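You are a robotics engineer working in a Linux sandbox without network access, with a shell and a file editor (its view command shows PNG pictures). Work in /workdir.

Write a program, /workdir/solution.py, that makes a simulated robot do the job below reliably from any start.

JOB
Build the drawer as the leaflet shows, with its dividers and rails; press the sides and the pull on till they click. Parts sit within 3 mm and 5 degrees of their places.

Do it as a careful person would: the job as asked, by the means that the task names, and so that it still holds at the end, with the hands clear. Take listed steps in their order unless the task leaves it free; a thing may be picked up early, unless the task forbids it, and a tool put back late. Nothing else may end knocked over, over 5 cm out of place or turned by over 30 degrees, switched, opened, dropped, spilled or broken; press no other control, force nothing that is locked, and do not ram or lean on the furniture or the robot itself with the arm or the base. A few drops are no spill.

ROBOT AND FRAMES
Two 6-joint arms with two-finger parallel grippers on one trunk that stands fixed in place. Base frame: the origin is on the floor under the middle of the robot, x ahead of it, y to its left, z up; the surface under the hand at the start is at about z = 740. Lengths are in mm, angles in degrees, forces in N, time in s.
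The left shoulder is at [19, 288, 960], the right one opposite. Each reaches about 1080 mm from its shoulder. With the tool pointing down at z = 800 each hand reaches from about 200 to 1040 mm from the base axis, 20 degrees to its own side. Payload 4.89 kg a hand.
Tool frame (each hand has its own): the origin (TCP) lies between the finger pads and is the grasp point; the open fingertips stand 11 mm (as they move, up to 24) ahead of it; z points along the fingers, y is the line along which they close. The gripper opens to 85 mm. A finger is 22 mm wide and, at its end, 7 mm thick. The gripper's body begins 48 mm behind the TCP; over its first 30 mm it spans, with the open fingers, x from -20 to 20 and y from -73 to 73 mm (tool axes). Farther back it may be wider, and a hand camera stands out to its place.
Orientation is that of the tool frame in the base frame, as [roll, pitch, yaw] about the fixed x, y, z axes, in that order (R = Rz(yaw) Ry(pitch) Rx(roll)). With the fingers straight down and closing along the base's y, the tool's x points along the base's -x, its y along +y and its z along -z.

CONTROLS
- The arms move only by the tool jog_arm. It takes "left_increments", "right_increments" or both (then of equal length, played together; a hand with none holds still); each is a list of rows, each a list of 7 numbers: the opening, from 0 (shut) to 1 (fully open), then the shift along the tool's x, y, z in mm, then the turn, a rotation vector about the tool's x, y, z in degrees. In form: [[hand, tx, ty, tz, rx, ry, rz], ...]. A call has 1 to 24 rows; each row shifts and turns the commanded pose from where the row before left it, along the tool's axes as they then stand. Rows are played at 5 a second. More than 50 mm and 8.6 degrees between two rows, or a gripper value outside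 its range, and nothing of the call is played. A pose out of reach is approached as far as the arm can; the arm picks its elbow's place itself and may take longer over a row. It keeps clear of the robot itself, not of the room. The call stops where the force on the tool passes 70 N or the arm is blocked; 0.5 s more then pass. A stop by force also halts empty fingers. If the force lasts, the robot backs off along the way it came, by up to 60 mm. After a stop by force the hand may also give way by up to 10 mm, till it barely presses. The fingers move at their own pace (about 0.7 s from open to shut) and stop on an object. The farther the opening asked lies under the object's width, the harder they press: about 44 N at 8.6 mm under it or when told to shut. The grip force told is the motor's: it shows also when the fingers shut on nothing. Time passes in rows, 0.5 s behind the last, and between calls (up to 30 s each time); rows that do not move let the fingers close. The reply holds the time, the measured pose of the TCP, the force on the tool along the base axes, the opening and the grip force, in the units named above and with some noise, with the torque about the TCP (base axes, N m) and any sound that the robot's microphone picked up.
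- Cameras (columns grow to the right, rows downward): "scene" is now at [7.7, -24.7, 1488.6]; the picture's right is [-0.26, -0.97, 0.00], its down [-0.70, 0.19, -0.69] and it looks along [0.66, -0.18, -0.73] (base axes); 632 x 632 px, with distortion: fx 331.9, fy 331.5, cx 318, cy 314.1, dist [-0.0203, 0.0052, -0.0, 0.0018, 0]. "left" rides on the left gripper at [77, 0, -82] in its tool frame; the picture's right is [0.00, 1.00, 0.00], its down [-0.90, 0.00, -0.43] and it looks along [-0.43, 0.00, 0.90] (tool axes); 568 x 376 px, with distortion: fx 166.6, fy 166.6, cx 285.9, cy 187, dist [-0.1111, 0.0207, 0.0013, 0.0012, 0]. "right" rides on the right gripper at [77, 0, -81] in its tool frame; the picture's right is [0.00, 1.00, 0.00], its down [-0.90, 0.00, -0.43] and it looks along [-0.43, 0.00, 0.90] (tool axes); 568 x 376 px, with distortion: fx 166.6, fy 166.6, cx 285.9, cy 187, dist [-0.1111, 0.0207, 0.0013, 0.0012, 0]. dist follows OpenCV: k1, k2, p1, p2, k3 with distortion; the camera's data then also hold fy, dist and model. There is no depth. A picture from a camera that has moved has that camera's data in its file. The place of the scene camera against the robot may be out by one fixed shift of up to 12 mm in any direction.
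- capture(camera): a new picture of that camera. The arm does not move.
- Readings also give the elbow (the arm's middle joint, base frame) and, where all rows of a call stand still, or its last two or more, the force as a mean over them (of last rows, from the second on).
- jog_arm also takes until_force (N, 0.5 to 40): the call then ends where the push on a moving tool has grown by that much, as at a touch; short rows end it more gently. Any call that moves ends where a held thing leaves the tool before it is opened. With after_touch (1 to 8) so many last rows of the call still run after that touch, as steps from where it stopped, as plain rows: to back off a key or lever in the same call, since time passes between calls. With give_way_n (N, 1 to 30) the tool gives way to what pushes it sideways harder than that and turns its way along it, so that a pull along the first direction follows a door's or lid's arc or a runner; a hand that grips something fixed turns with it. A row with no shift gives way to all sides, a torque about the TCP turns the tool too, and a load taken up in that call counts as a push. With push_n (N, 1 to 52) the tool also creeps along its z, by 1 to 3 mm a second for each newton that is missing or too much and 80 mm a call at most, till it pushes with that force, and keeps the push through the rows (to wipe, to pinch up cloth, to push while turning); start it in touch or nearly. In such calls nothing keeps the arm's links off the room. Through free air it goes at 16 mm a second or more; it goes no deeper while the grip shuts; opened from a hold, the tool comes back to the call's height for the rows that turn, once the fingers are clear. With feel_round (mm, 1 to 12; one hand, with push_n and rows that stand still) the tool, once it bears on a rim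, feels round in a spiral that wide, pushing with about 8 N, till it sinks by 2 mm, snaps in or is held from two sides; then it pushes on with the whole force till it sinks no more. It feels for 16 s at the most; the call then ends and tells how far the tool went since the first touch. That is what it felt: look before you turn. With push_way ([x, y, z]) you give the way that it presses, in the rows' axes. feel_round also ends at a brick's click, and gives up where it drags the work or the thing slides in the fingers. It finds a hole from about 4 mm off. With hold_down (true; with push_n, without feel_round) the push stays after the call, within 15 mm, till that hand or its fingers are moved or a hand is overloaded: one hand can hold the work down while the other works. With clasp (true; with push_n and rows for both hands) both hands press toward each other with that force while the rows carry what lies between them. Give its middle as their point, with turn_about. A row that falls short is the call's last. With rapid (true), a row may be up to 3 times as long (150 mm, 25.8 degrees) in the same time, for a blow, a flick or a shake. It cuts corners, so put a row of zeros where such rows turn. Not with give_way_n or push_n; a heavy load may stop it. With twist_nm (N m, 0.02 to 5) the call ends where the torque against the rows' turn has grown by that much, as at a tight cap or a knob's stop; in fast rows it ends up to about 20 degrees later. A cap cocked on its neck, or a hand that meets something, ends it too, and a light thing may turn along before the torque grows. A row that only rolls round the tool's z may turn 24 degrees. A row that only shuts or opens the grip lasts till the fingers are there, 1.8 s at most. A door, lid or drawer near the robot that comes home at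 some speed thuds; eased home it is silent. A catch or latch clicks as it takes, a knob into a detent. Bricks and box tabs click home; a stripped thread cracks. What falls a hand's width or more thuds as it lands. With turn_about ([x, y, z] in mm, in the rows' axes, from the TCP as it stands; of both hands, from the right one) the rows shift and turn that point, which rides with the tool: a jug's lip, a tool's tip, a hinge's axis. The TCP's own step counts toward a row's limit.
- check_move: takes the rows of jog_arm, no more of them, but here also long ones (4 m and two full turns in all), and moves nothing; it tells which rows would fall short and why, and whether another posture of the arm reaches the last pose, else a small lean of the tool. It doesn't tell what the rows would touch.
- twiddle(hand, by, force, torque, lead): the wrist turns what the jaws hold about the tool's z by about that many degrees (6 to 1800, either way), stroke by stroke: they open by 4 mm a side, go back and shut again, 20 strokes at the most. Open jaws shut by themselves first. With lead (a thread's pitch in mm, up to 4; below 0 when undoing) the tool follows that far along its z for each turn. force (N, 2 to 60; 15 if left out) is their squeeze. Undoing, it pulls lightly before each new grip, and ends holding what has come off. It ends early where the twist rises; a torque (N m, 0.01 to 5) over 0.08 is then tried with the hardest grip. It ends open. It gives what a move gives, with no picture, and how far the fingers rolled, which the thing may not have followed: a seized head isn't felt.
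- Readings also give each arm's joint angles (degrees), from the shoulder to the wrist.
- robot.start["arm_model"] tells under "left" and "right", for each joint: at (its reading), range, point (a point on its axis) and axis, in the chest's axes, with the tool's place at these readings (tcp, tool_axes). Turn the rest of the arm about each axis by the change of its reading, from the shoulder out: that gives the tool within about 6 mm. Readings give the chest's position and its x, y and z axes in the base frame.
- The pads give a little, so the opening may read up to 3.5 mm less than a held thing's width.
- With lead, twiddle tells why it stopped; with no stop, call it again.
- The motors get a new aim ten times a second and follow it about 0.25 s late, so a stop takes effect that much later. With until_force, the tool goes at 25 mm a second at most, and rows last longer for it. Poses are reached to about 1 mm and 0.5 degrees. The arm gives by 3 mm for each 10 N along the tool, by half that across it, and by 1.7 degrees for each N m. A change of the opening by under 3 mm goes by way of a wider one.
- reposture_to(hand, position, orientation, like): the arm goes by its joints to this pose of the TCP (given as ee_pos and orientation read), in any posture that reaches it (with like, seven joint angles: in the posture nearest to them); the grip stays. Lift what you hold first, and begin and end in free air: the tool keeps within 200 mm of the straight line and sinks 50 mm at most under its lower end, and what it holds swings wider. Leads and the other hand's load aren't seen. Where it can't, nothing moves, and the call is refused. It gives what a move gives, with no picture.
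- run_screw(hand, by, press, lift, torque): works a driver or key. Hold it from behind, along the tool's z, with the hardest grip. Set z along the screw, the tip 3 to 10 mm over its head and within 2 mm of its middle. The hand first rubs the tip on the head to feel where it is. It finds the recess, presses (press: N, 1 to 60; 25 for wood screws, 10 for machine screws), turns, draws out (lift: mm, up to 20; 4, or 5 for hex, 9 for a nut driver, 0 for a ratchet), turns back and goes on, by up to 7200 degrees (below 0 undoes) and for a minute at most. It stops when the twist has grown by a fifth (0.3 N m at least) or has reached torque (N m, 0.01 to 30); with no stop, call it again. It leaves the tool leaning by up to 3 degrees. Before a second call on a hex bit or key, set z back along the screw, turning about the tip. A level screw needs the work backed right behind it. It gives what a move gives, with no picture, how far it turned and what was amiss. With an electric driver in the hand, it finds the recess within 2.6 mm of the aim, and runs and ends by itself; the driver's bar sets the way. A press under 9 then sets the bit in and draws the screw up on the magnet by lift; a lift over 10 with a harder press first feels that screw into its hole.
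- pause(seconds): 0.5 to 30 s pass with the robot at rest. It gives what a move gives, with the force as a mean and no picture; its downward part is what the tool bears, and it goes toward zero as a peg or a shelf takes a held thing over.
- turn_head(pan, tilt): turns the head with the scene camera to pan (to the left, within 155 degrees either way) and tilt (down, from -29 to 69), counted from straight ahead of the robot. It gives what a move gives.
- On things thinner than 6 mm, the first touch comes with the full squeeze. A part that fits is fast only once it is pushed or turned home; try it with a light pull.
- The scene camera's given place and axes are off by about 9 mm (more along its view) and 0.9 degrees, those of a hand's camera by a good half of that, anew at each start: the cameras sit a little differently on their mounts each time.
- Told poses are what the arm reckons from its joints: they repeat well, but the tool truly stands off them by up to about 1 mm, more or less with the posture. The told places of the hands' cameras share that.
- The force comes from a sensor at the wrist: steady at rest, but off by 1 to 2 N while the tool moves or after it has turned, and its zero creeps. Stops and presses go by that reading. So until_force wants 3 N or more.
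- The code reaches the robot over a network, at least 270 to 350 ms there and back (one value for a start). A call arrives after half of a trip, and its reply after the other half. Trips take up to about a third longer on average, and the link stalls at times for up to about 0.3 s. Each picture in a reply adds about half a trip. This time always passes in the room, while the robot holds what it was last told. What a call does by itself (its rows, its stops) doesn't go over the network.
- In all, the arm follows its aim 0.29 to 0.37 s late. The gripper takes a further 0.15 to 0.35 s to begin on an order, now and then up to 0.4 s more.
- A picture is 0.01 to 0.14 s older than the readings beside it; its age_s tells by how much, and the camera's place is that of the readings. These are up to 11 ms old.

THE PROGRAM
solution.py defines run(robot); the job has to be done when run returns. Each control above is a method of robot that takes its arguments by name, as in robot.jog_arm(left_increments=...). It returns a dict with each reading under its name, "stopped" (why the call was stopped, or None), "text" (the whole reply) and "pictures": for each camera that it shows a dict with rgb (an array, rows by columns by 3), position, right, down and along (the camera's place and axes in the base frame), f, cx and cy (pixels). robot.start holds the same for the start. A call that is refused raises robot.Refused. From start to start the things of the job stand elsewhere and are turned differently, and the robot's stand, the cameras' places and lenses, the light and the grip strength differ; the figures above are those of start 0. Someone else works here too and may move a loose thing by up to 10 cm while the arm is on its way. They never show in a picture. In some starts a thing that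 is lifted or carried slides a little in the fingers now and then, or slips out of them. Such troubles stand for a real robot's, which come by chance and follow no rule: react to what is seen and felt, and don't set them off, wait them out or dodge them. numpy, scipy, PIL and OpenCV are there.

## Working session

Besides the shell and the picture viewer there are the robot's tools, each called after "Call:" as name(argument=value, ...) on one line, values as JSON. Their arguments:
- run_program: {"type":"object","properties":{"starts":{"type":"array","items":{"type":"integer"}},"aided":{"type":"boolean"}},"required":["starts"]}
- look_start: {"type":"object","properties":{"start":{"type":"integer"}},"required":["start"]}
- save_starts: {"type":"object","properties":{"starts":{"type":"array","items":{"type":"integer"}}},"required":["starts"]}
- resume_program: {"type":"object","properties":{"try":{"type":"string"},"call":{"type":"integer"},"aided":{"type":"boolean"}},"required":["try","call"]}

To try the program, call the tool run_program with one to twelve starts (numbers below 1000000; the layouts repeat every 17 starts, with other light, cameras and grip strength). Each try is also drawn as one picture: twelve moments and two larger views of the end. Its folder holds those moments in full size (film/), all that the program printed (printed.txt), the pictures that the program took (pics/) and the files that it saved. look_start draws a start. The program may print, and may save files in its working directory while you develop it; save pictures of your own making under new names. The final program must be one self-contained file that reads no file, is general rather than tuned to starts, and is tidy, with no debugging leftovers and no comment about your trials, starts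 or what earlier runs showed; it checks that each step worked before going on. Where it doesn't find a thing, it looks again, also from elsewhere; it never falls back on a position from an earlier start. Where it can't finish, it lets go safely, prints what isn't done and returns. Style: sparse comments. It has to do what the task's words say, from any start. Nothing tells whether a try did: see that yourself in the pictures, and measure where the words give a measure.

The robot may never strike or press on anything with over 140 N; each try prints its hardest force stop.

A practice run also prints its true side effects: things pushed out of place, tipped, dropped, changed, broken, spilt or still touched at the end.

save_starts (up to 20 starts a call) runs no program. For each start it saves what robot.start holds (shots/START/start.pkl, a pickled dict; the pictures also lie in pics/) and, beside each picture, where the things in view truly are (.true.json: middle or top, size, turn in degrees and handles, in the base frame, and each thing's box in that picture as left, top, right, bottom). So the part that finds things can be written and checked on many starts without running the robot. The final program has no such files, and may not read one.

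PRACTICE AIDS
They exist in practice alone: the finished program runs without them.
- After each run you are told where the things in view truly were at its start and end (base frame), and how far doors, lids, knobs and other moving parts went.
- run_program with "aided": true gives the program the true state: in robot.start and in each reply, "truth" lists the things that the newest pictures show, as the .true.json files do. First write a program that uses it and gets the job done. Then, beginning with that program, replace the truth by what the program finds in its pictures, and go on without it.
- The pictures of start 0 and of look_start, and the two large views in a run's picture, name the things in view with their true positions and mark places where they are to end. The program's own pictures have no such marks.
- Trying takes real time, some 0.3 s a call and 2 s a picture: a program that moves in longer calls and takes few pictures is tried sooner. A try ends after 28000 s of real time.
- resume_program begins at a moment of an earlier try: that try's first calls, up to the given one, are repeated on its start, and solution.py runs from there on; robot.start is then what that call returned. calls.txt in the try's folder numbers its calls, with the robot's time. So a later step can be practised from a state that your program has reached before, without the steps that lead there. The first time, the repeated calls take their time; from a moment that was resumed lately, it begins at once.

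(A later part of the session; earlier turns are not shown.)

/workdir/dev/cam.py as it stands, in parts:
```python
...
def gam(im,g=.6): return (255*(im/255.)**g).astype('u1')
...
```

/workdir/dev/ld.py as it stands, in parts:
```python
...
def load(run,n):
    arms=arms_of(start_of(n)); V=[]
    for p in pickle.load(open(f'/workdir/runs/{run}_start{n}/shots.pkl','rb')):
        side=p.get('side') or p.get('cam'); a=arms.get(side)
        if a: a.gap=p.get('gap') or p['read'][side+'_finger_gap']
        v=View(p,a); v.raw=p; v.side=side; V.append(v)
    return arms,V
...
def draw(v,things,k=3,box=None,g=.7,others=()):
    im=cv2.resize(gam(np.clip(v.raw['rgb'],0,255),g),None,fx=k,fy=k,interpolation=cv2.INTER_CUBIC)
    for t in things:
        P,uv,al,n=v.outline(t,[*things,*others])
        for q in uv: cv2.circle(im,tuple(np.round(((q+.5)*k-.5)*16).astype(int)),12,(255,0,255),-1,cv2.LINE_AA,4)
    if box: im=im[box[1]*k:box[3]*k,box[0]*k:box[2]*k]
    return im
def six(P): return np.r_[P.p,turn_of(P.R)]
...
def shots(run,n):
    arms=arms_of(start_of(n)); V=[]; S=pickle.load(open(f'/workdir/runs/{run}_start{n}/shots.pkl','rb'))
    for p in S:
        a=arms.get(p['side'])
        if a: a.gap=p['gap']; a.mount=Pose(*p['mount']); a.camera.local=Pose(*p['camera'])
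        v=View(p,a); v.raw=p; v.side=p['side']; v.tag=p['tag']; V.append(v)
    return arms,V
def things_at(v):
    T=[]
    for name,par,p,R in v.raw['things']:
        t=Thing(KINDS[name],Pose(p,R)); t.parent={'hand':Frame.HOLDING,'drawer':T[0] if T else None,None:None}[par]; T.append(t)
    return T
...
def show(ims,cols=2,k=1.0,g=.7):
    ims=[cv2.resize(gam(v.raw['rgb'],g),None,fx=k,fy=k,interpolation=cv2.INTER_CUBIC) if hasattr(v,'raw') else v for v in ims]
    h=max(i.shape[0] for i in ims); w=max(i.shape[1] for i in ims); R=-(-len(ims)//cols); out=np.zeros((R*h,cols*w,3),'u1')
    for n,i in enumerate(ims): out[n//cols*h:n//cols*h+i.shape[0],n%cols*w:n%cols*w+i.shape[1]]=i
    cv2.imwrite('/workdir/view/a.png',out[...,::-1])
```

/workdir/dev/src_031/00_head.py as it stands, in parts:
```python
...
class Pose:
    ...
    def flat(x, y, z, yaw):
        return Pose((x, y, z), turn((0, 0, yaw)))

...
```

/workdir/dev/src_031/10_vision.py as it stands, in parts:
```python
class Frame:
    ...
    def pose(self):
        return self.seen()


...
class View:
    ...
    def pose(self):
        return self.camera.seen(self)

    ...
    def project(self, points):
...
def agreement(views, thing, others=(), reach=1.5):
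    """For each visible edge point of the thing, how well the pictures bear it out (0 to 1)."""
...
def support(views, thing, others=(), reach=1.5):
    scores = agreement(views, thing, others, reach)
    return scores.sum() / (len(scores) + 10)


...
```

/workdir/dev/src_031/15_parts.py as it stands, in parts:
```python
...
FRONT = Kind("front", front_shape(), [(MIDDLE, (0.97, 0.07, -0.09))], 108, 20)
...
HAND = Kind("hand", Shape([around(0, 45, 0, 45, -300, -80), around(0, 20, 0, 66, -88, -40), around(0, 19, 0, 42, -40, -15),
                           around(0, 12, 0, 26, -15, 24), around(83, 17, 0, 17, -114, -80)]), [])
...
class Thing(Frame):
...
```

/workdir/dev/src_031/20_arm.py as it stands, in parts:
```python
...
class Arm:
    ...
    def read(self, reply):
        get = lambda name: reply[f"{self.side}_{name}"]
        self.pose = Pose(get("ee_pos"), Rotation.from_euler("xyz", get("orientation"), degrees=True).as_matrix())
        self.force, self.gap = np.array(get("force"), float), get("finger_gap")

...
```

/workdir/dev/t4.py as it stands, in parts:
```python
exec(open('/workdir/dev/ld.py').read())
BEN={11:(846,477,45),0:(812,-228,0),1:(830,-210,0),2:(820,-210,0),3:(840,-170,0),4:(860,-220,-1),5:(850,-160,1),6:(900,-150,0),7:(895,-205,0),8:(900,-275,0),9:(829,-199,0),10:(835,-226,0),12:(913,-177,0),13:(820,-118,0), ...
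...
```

View /workdir/runs/032_start205/film.png

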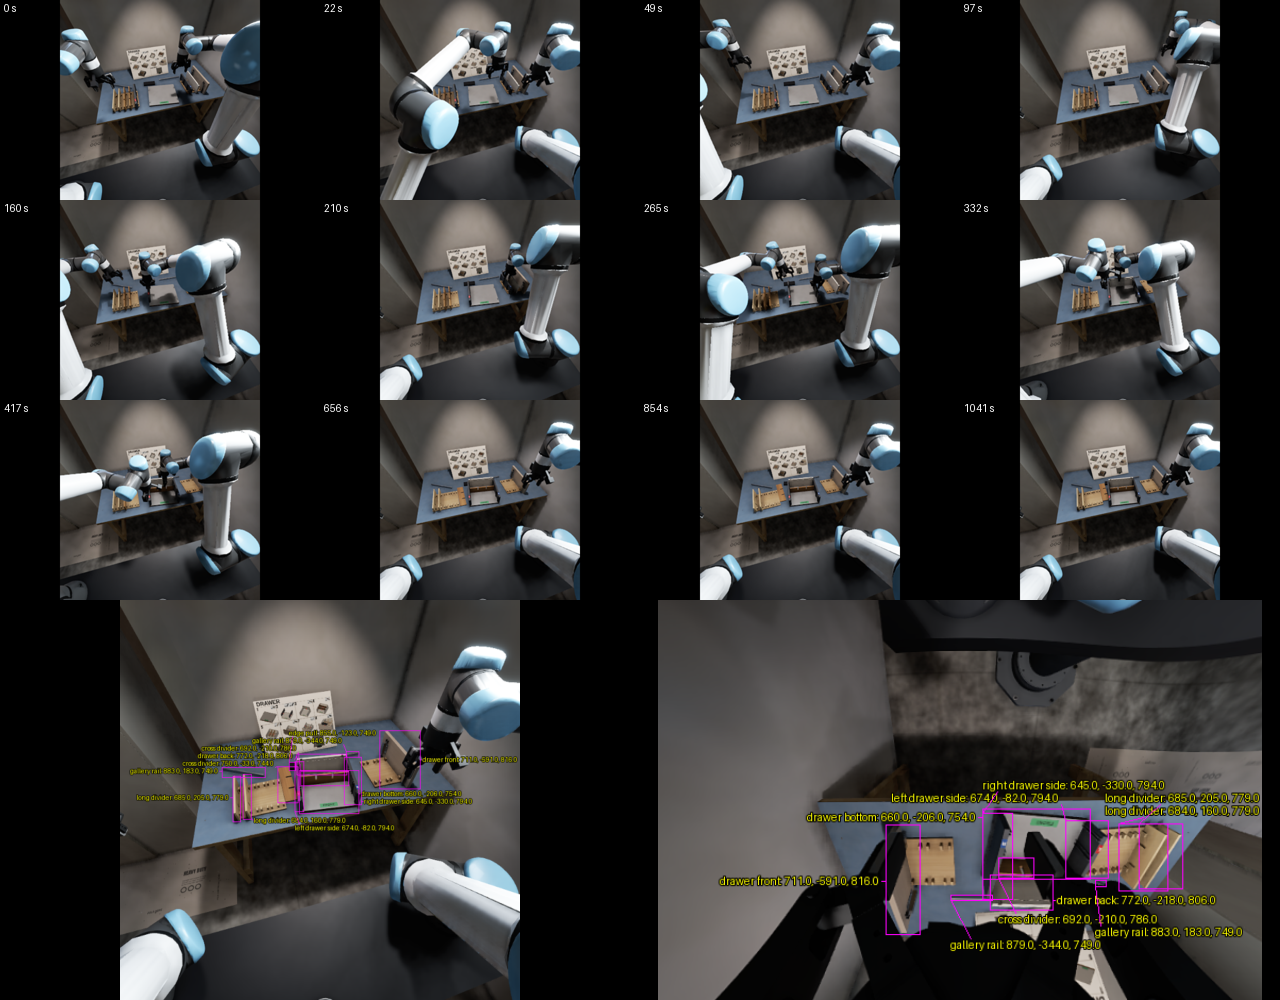

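View /workdir/runs/032_start214/film.png

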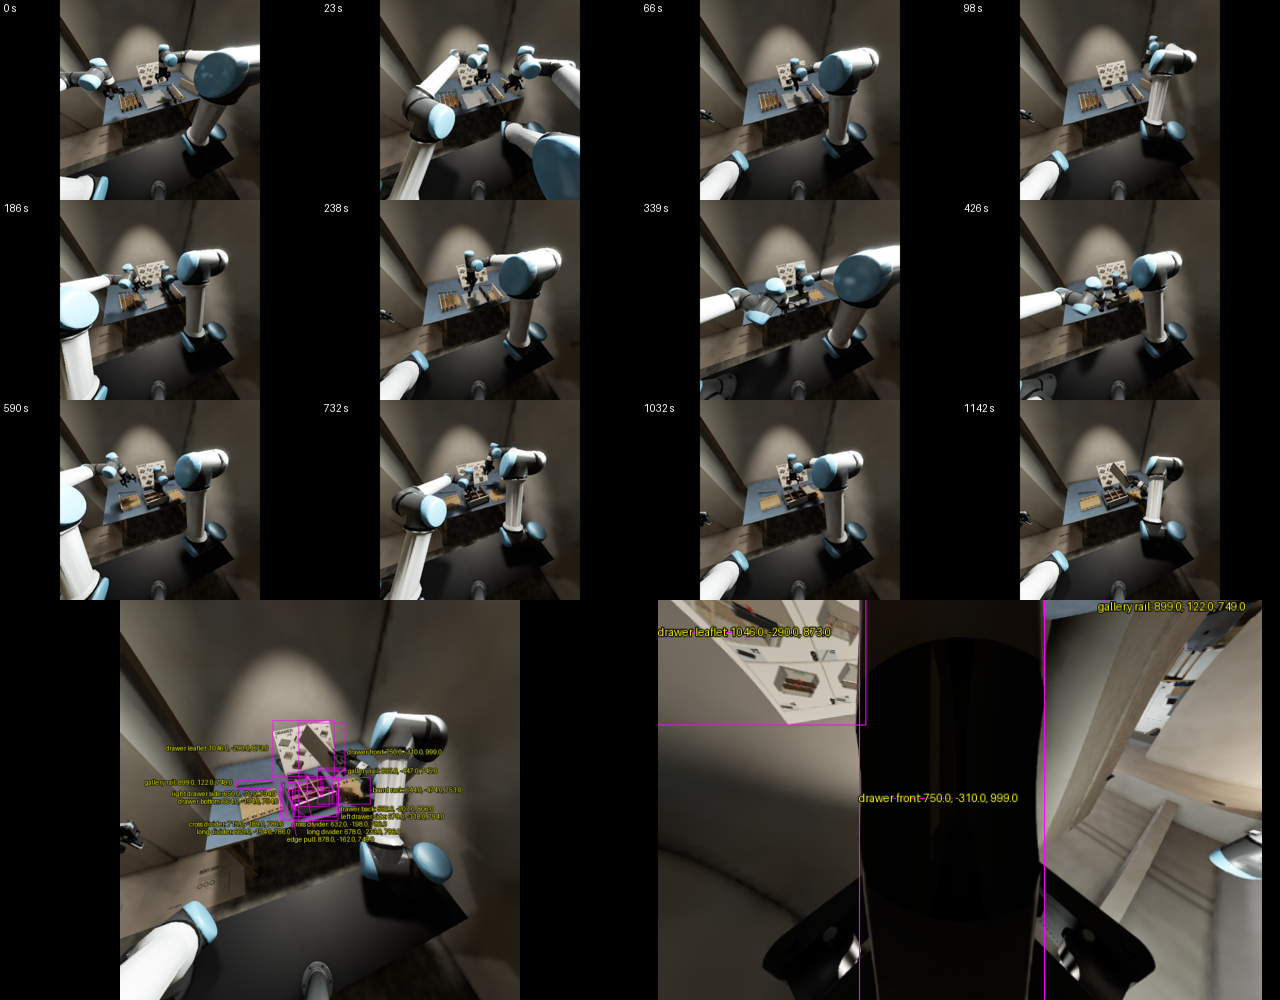

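```bash
cd /workdir && cat dev/ld.py && cat dev/t19.py && python3 - <<'X'
import json,glob,pickle
for n in (0,1,7,10):
    for f in glob.glob(f'shots/{n}/pics/*scene*.true.json'):
        d=json.load(open(f)); d=d if isinstance(d,list) else d.get('things',d)
        for x in d:
            if 'rack' in x['name']: print(n,x)
S=pickle.load(open('shots/0/start.pkl','rb')); m=S['arm_model']['right']; print({k:m[k] for k in ('at','range')})
X
```

```text
import sys,glob,pickle,json,time,types,numpy as np,cv2
sys.path.insert(0,'/workdir/dev')
from cam import save,grid,gam,ruled
np.set_printoptions(suppress=True,linewidth=200,precision=2)
for f in sorted(glob.glob('/workdir/dev/'+__import__('os').environ.get('SRC','src')+'/[0-8]*.py')): exec(compile(open(f).read(),f,'exec'))
_View=View
class View(_View):
    def __init__(s,p,a=None):
        _View.__init__(s,dict(p,rgb=p['rgb'][:4,:4]),a); s._rgb=p['rgb']; del s.rgb,s.log
    def rgb(s): return cv2.GaussianBlur(s._rgb.astype('f4'),(0,0),.6)
    def log(s): return np.log(s.rgb+25)
def start_of(n): return pickle.load(open(f'/workdir/shots/{n%17}/start.pkl','rb'))
def arms_of(st):
    R=types.SimpleNamespace(start=st); return {s:Arm(R,s,[]) for s in('left','right')}
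def load(run,n):
    arms=arms_of(start_of(n)); V=[]
    for p in pickle.load(open(f'/workdir/runs/{run}_start{n}/shots.pkl','rb')):
        side=p.get('side') or p.get('cam'); a=arms.get(side)
        if a: a.gap=p.get('gap') or p['read'][side+'_finger_gap']
        v=View(p,a); v.raw=p; v.side=side; V.append(v)
    return arms,V
def truth(n):
    T=[]
    for t in json.load(open(f'/workdir/shots/{n%17}/pics/000_scene.true.json'))['things']:
        c=t['centre']; top=t['foot_top_z'][1]; y=t['yaw']; nm=t['name']
        P=Pose.flat(c[0],c[1],top,y)
        if nm=='drawer bottom': T.append(Thing(BOTTOM,P.raised(-12)))
        if nm=='drawer back': T.append(Thing(BACK,P))
        if nm=='drawer front': T.append(Thing(FRONT,P*Pose((0,-8,0))))
        if nm=='cross divider': T.append(Thing(CROSS,P))
        if nm=='long divider': T.append(Thing(LONG,P))
        if nm=='gallery rail': T.append(Thing(RAIL,P*Pose.flat(0,0,0,90)))
        if nm=='edge pull': T.append(Thing(PULL,P))
        if nm=='left drawer side': T.append(Thing(LEFT,P*Pose.flat(-3,0,0,90)))
        if nm=='right drawer side': T.append(Thing(RIGHT,P*Pose.flat(3,0,0,90)))
    return T
def draw(v,things,k=3,box=None,g=.7,others=()):
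    im=cv2.resize(gam(np.clip(v.raw['rgb'],0,255),g),None,fx=k,fy=k,interpolation=cv2.INTER_CUBIC)
    for t in things:
        P,uv,al,n=v.outline(t,[*things,*others])
        for q in uv: cv2.circle(im,tuple(np.round(((q+.5)*k-.5)*16).astype(int)),12,(255,0,255),-1,cv2.LINE_AA,4)
    if box: im=im[box[1]*k:box[3]*k,box[0]*k:box[2]*k]
    return im
def six(P): return np.r_[P.p,turn_of(P.R)]
def calibrated(run,n):
    arms,V=load(run,n)
    for s in('left','right'):
        W=[v for v in V if v.side==s][:6]; a=arms[s]; b=truth(n)[0]
        if W: fit(W,[b],{b:(10,10,0,0,0,3),a.camera:(4,4,6,.5,.5,.5)},reaches=(9,6,4,3,2,1.5,1))
    return arms,V,b
def dims(jobs,make,x,reaches=(3,2,1.5,1,1),sig=1.5):
    """jobs: (views, thing, free, others); make(**x) -> Shape, or list of Shapes matching jobs"""
    names=list(x); x0=np.array([x[k] for k in names],float); x=x0.copy()
    def shapes(x):
        s=make(**dict(zip(names,x))); return s if isinstance(s,list) else [s]*len(jobs)
    for reach in reaches:
        S=shapes(x); D=[]
        for k in range(len(x)):
            for e in(1e-3,-1e-3):
                S2=shapes(x+e*np.eye(len(x))[k])
                if all(len(a.points)==len(b.points) for a,b in zip(S,S2)):break
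            Dk=[]
            for a,b in zip(S,S2):
                from scipy.spatial import cKDTree
                d,i=cKDTree(b.points).query(a.points); Dk.append(np.where(d[:,None]<.01,(b.points[i]-a.points)/e,0))
            D.append(Dk)
        A=np.eye(len(x))/sig**2; g=-(x-x0)/sig**2
        for j,(W,t,free,others) in enumerate(jobs):
            t.shape=S[j]
            if free: fit(W,[t],free,others,reaches=(reach,))
            from scipy.spatial import cKDTree
            tree=cKDTree(t.shape.points)
            for v in W:
                P,uv,al,n=v.outline(t,others)
                if not len(P): continue
                off,cl=v.edges(uv,al,n,reach); i=tree.query(t.seen(v).inv()(P))[1]
                J=np.stack([((v.project(P+.1*D[k][j][i]@t.seen(v).R.T)-uv)*n).sum(1)/.1 for k in range(len(x))],1)
                w=cl/(1+(2*off/reach)**2)**2
                A+=J.T@(J*w[:,None]); g+=J.T@(w*off)
        x=x+np.linalg.solve(A,g)
    sd=np.sqrt(np.diag(np.linalg.inv(A)))*.5
    print('  '.join(f'{k}={v:.2f}({s:.2f})' for k,v,s in zip(names,x,sd)))
    for j,S in zip(jobs,shapes(x)): j[1].shape=S
KINDS={k.name:k for k in (BOTTOM,*PARTS)}
def shots(run,n):
    arms=arms_of(start_of(n)); V=[]; S=pickle.load(open(f'/workdir/runs/{run}_start{n}/shots.pkl','rb'))
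    for p in S:
        a=arms.get(p['side'])
        if a: a.gap=p['gap']; a.mount=Pose(*p['mount']); a.camera.local=Pose(*p['camera'])
        v=View(p,a); v.raw=p; v.side=p['side']; v.tag=p['tag']; V.append(v)
    return arms,V
def things_at(v):
    T=[]
    for name,par,p,R in v.raw['things']:
        t=Thing(KINDS[name],Pose(p,R)); t.parent={'hand':Frame.HOLDING,'drawer':T[0] if T else None,None:None}[par]; T.append(t)
    return T
NAMES={'left side':'left drawer side','right side':'right drawer side','back':'drawer back','front':'drawer front','cross divider':'cross divider','long divider':'long divider','rail':'gallery rail','pull':'edge pull','bottom':'drawer bottom'}
def true_of(V,i,t):
    c=t.seen(V[i])((0,0,-t.shape.size[2]/2))
    for k in (i,i+1):
        L=[x for x in (V[k].raw['truth'] if k<len(V) else None) or [] if x['name']==NAMES[t.kind.name] and np.linalg.norm(np.array(x['centre'])-c)<40]
        if L: return L[0]
def show(ims,cols=2,k=1.0,g=.7):
    ims=[cv2.resize(gam(v.raw['rgb'],g),None,fx=k,fy=k,interpolation=cv2.INTER_CUBIC) if hasattr(v,'raw') else v for v in ims]
    h=max(i.shape[0] for i in ims); w=max(i.shape[1] for i in ims); R=-(-len(ims)//cols); out=np.zeros((R*h,cols*w,3),'u1')
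    for n,i in enumerate(ims): out[n//cols*h:n//cols*h+i.shape[0],n%cols*w:n%cols*w+i.shape[1]]=i
    cv2.imwrite('/workdir/view/a.png',out[...,::-1])
exec(open('/workdir/dev/t4.py').read().split("if __name__")[0])
def job(run,n,k=-1):
    arms,K,b,V=state(run,n,k); j=Job.__new__(Job); j.arms=arms; j.bench=b; j.drawer=K[0]; j.built=[x for x in K[1:] if x.parent is K[0]]; j.loose=[x for x in K[1:] if x.parent is None]
    j.dragged=[]; j.bumps=[]; j.racked=[x for x in truth(n)[1:] if not x.kind.flat]; return j,V
def tell(hs): return [(h.arm.side,six(h.grip).round().tolist(),round(h.gap),round(np.linalg.norm(yaw_and_lean(h.thing.pose*h.grip)[1]))) for h in hs]
def check(j,t):
    step=[s for s in LEAFLET if s.kind is t.kind][0]; t0=time.time(); hs=j.plan(step,[t],j.standing); print(six(t.pose).round(),'plan',tell(hs),'%.0fs'%(time.time()-t0))
    if not hs:
        _p=j.plan
        def plan(*a): r=_p(*a); print('    try',a[1][0].pose.p.round(),tell(r)); return r
        j.plan=plan; j.drag=lambda t,s,a,tool: print('  drag',s.round(),a.side,tool.p.round(),yaw_and_lean(tool)); j.drag_clear(step,t); del j.plan; print('  %.0fs'%(time.time()-t0))
if __name__=='__main__':
  j,V=job('027',106,2); t=j.candidates(BACK)[0]
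  for P in (Pose((816,-387,745),turn((-108,25,-17))),Pose((656,-424,746),turn((90,-6,-6))),Pose((670,-325,746),turn((-90,6,-6)))):
    t.local=P; check(j,t)
  j,V=job('021',109); check(j,j.candidates(CROSS)[0])
0 {'name': 'board rack', 'centre': [663.0, 81.0, 753.0], 'size': [232.0, 200.0, 27.0], 'yaw': -79.0, 'tilt': 0, 'foot_top_z': [740.0, 767.0], 'box': [182, 312, 279, 386]}
0 {'name': 'board rack', 'centre': [770.0, -538.0, 753.0], 'size': [176.0, 200.0, 27.0], 'yaw': -95.0, 'tilt': 0, 'foot_top_z': [740.0, 767.0], 'box': [378, 266, 439, 308]}
1 {'name': 'board rack', 'centre': [675.0, 144.0, 753.0], 'size': [232.0, 200.0, 27.0], 'yaw': -91.0, 'tilt': 0, 'foot_top_z': [740.0, 767.0], 'box': [193, 321, 260, 374]}
7 {'name': 'board rack', 'centre': [750.0, -509.0, 753.0], 'size': [176.0, 200.0, 27.0], 'yaw': -90.0, 'tilt': 0, 'foot_top_z': [740.0, 767.0], 'box': [357, 238, 429, 286]}
7 {'name': 'board rack', 'centre': [717.0, 131.0, 753.0], 'size': [232.0, 200.0, 27.0], 'yaw': -92.0, 'tilt': 0, 'foot_top_z': [740.0, 767.0], 'box': [156, 275, 241, 339]}
10 {'name': 'board rack', 'centre': [707.0, 99.0, 753.0], 'size': [232.0, 200.0, 27.0], 'yaw': -84.0, 'tilt': 0, 'foot_top_z': [740.0, 767.0], 'box': [160, 298, 252, 371]}
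10 {'name': 'board rack', 'centre': [638.0, -476.0, 753.0], 'size': [176.0, 200.0, 27.0], 'yaw': -89.0, 'tilt': 0, 'foot_top_z': [740.0, 767.0], 'box': [350, 277, 429, 332]}
{'at': [-3.27, 7.55, 0.0, 100.4, 107.9, 90.0, -3.26], 'range': [[-170.0, 170.0], [-95.0, 112.0], [0.0, 0.0], [2.0, 164.0], [-66.0, 273.0], [-170.0, 170.0], [-175.0, 175.0]]}
```

```bash
cd /workdir && mkdir -p view && python3 - <<'X'
import pickle,cv2,numpy as np
A=pickle.load(open('runs/032_start205/shots.pkl','rb')); B=pickle.load(open('runs/032_start214/shots.pkl','rb'))
ims=[A[82]['rgb'],A[87]['rgb'],A[106]['rgb'],B[140]['rgb'],B[161]['rgb'],B[163]['rgb']]
ims=[cv2.resize(i,None,fx=1.5,fy=1.5,interpolation=cv2.INTER_CUBIC) for i in ims]
ims=[(255*(i/255.)**0.7).astype('u1') for i in ims]
cv2.imwrite('view/a.png',np.vstack([np.hstack(ims[i:i+2]) for i in (0,2,4)])[...,::-1])
X
```

```text
(no output)
```

View /workdir/view/a.png

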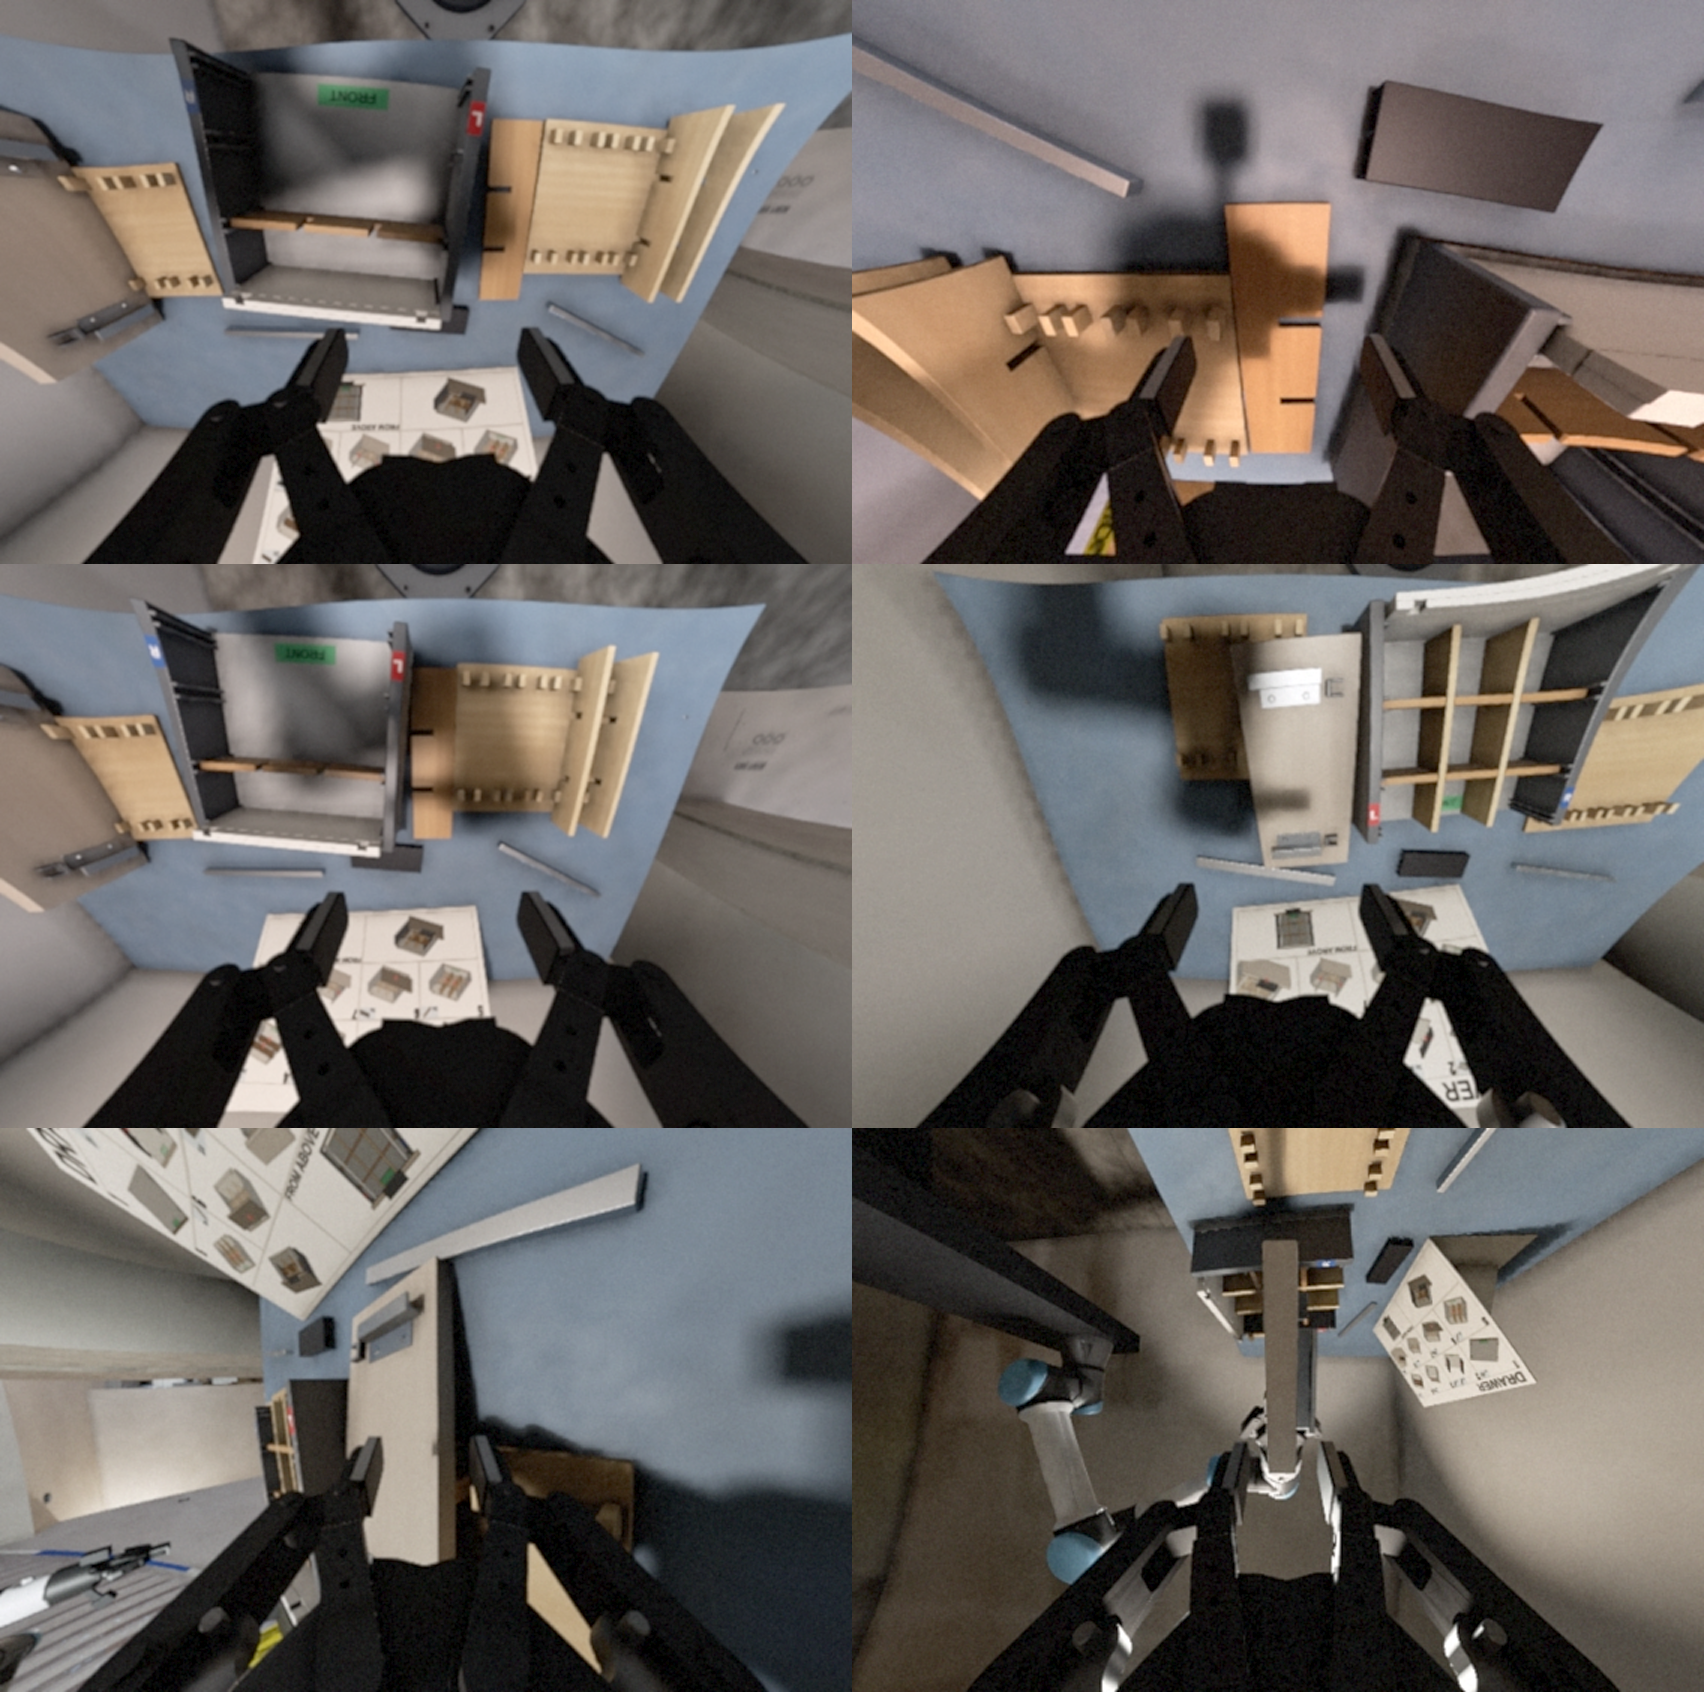

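```bash
cd /workdir && cat > dev/t20.py <<'X'
exec(open('/workdir/dev/ld.py').read())
arms,V=shots('032',214)
out=[]
def rect(v,P,z):
    xs,ys=np.arange(-130,130,.33),np.arange(-115,115,.33)
    g=P(np.stack([*np.meshgrid(xs,ys),np.full((len(ys),len(xs)),z-740.)],-1))
    im=gam(np.clip(cv2.remap(v.rgb,v.project(g).astype('f4'),None,cv2.INTER_CUBIC),0,255).astype('u1'),.6).copy()
    for x in range(-120,121,20): c=int((x+130)*3); cv2.line(im,(c,0),(c,14),(255,0,0)); cv2.putText(im,str(x),(c-10,26),0,.35,(255,0,0))
    for y in range(-100,101,20): c=int((y+115)*3); cv2.line(im,(0,c),(14,c),(255,0,0)); cv2.putText(im,str(y),(15,c+4),0,.35,(255,0,0))
    return im
def best(V,P,k=2):
    s=[np.linalg.norm(v.project(P((0,0,0)))-(286,140))+np.linalg.norm((v.pose.p-P.p)[:2]) if v.side!='scene' else 1e9 for v in V]
    return [V[i] for i in np.argsort(s)[:k]]
P=Pose.flat(638,-476,740,-89)
out+=[rect(v,P,767) for v in best(V[128:135],P)]
arms,V=shots('032',205); P=Pose.flat(675,144,740,-91)
out+=[rect(v,P,767) for v in best(V[76:86],P)]
show(out)
arms,V=shots('032',214); own,side=V[162],V[163]
t=[x for x in things_at(own) if x.kind is FRONT][0]; side.holder, side.screens = own.hand, [Thing(HAND, Pose(), own.hand)]
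print(six(t.local),[(support([v],t),len(agreement([v],t))) for v in (own,side)])
cv2.imwrite('/workdir/view/b.png',np.hstack([draw(v,[t],2) for v in (own,side)])[...,::-1])
X
python3 dev/t20.py
```

```text
[ -92.25    0.    104.63   50.06   -0.   -172.9 ] [(np.float64(0.12592665968619043), 91), (np.float64(0.14298194105795917), 177)]
```

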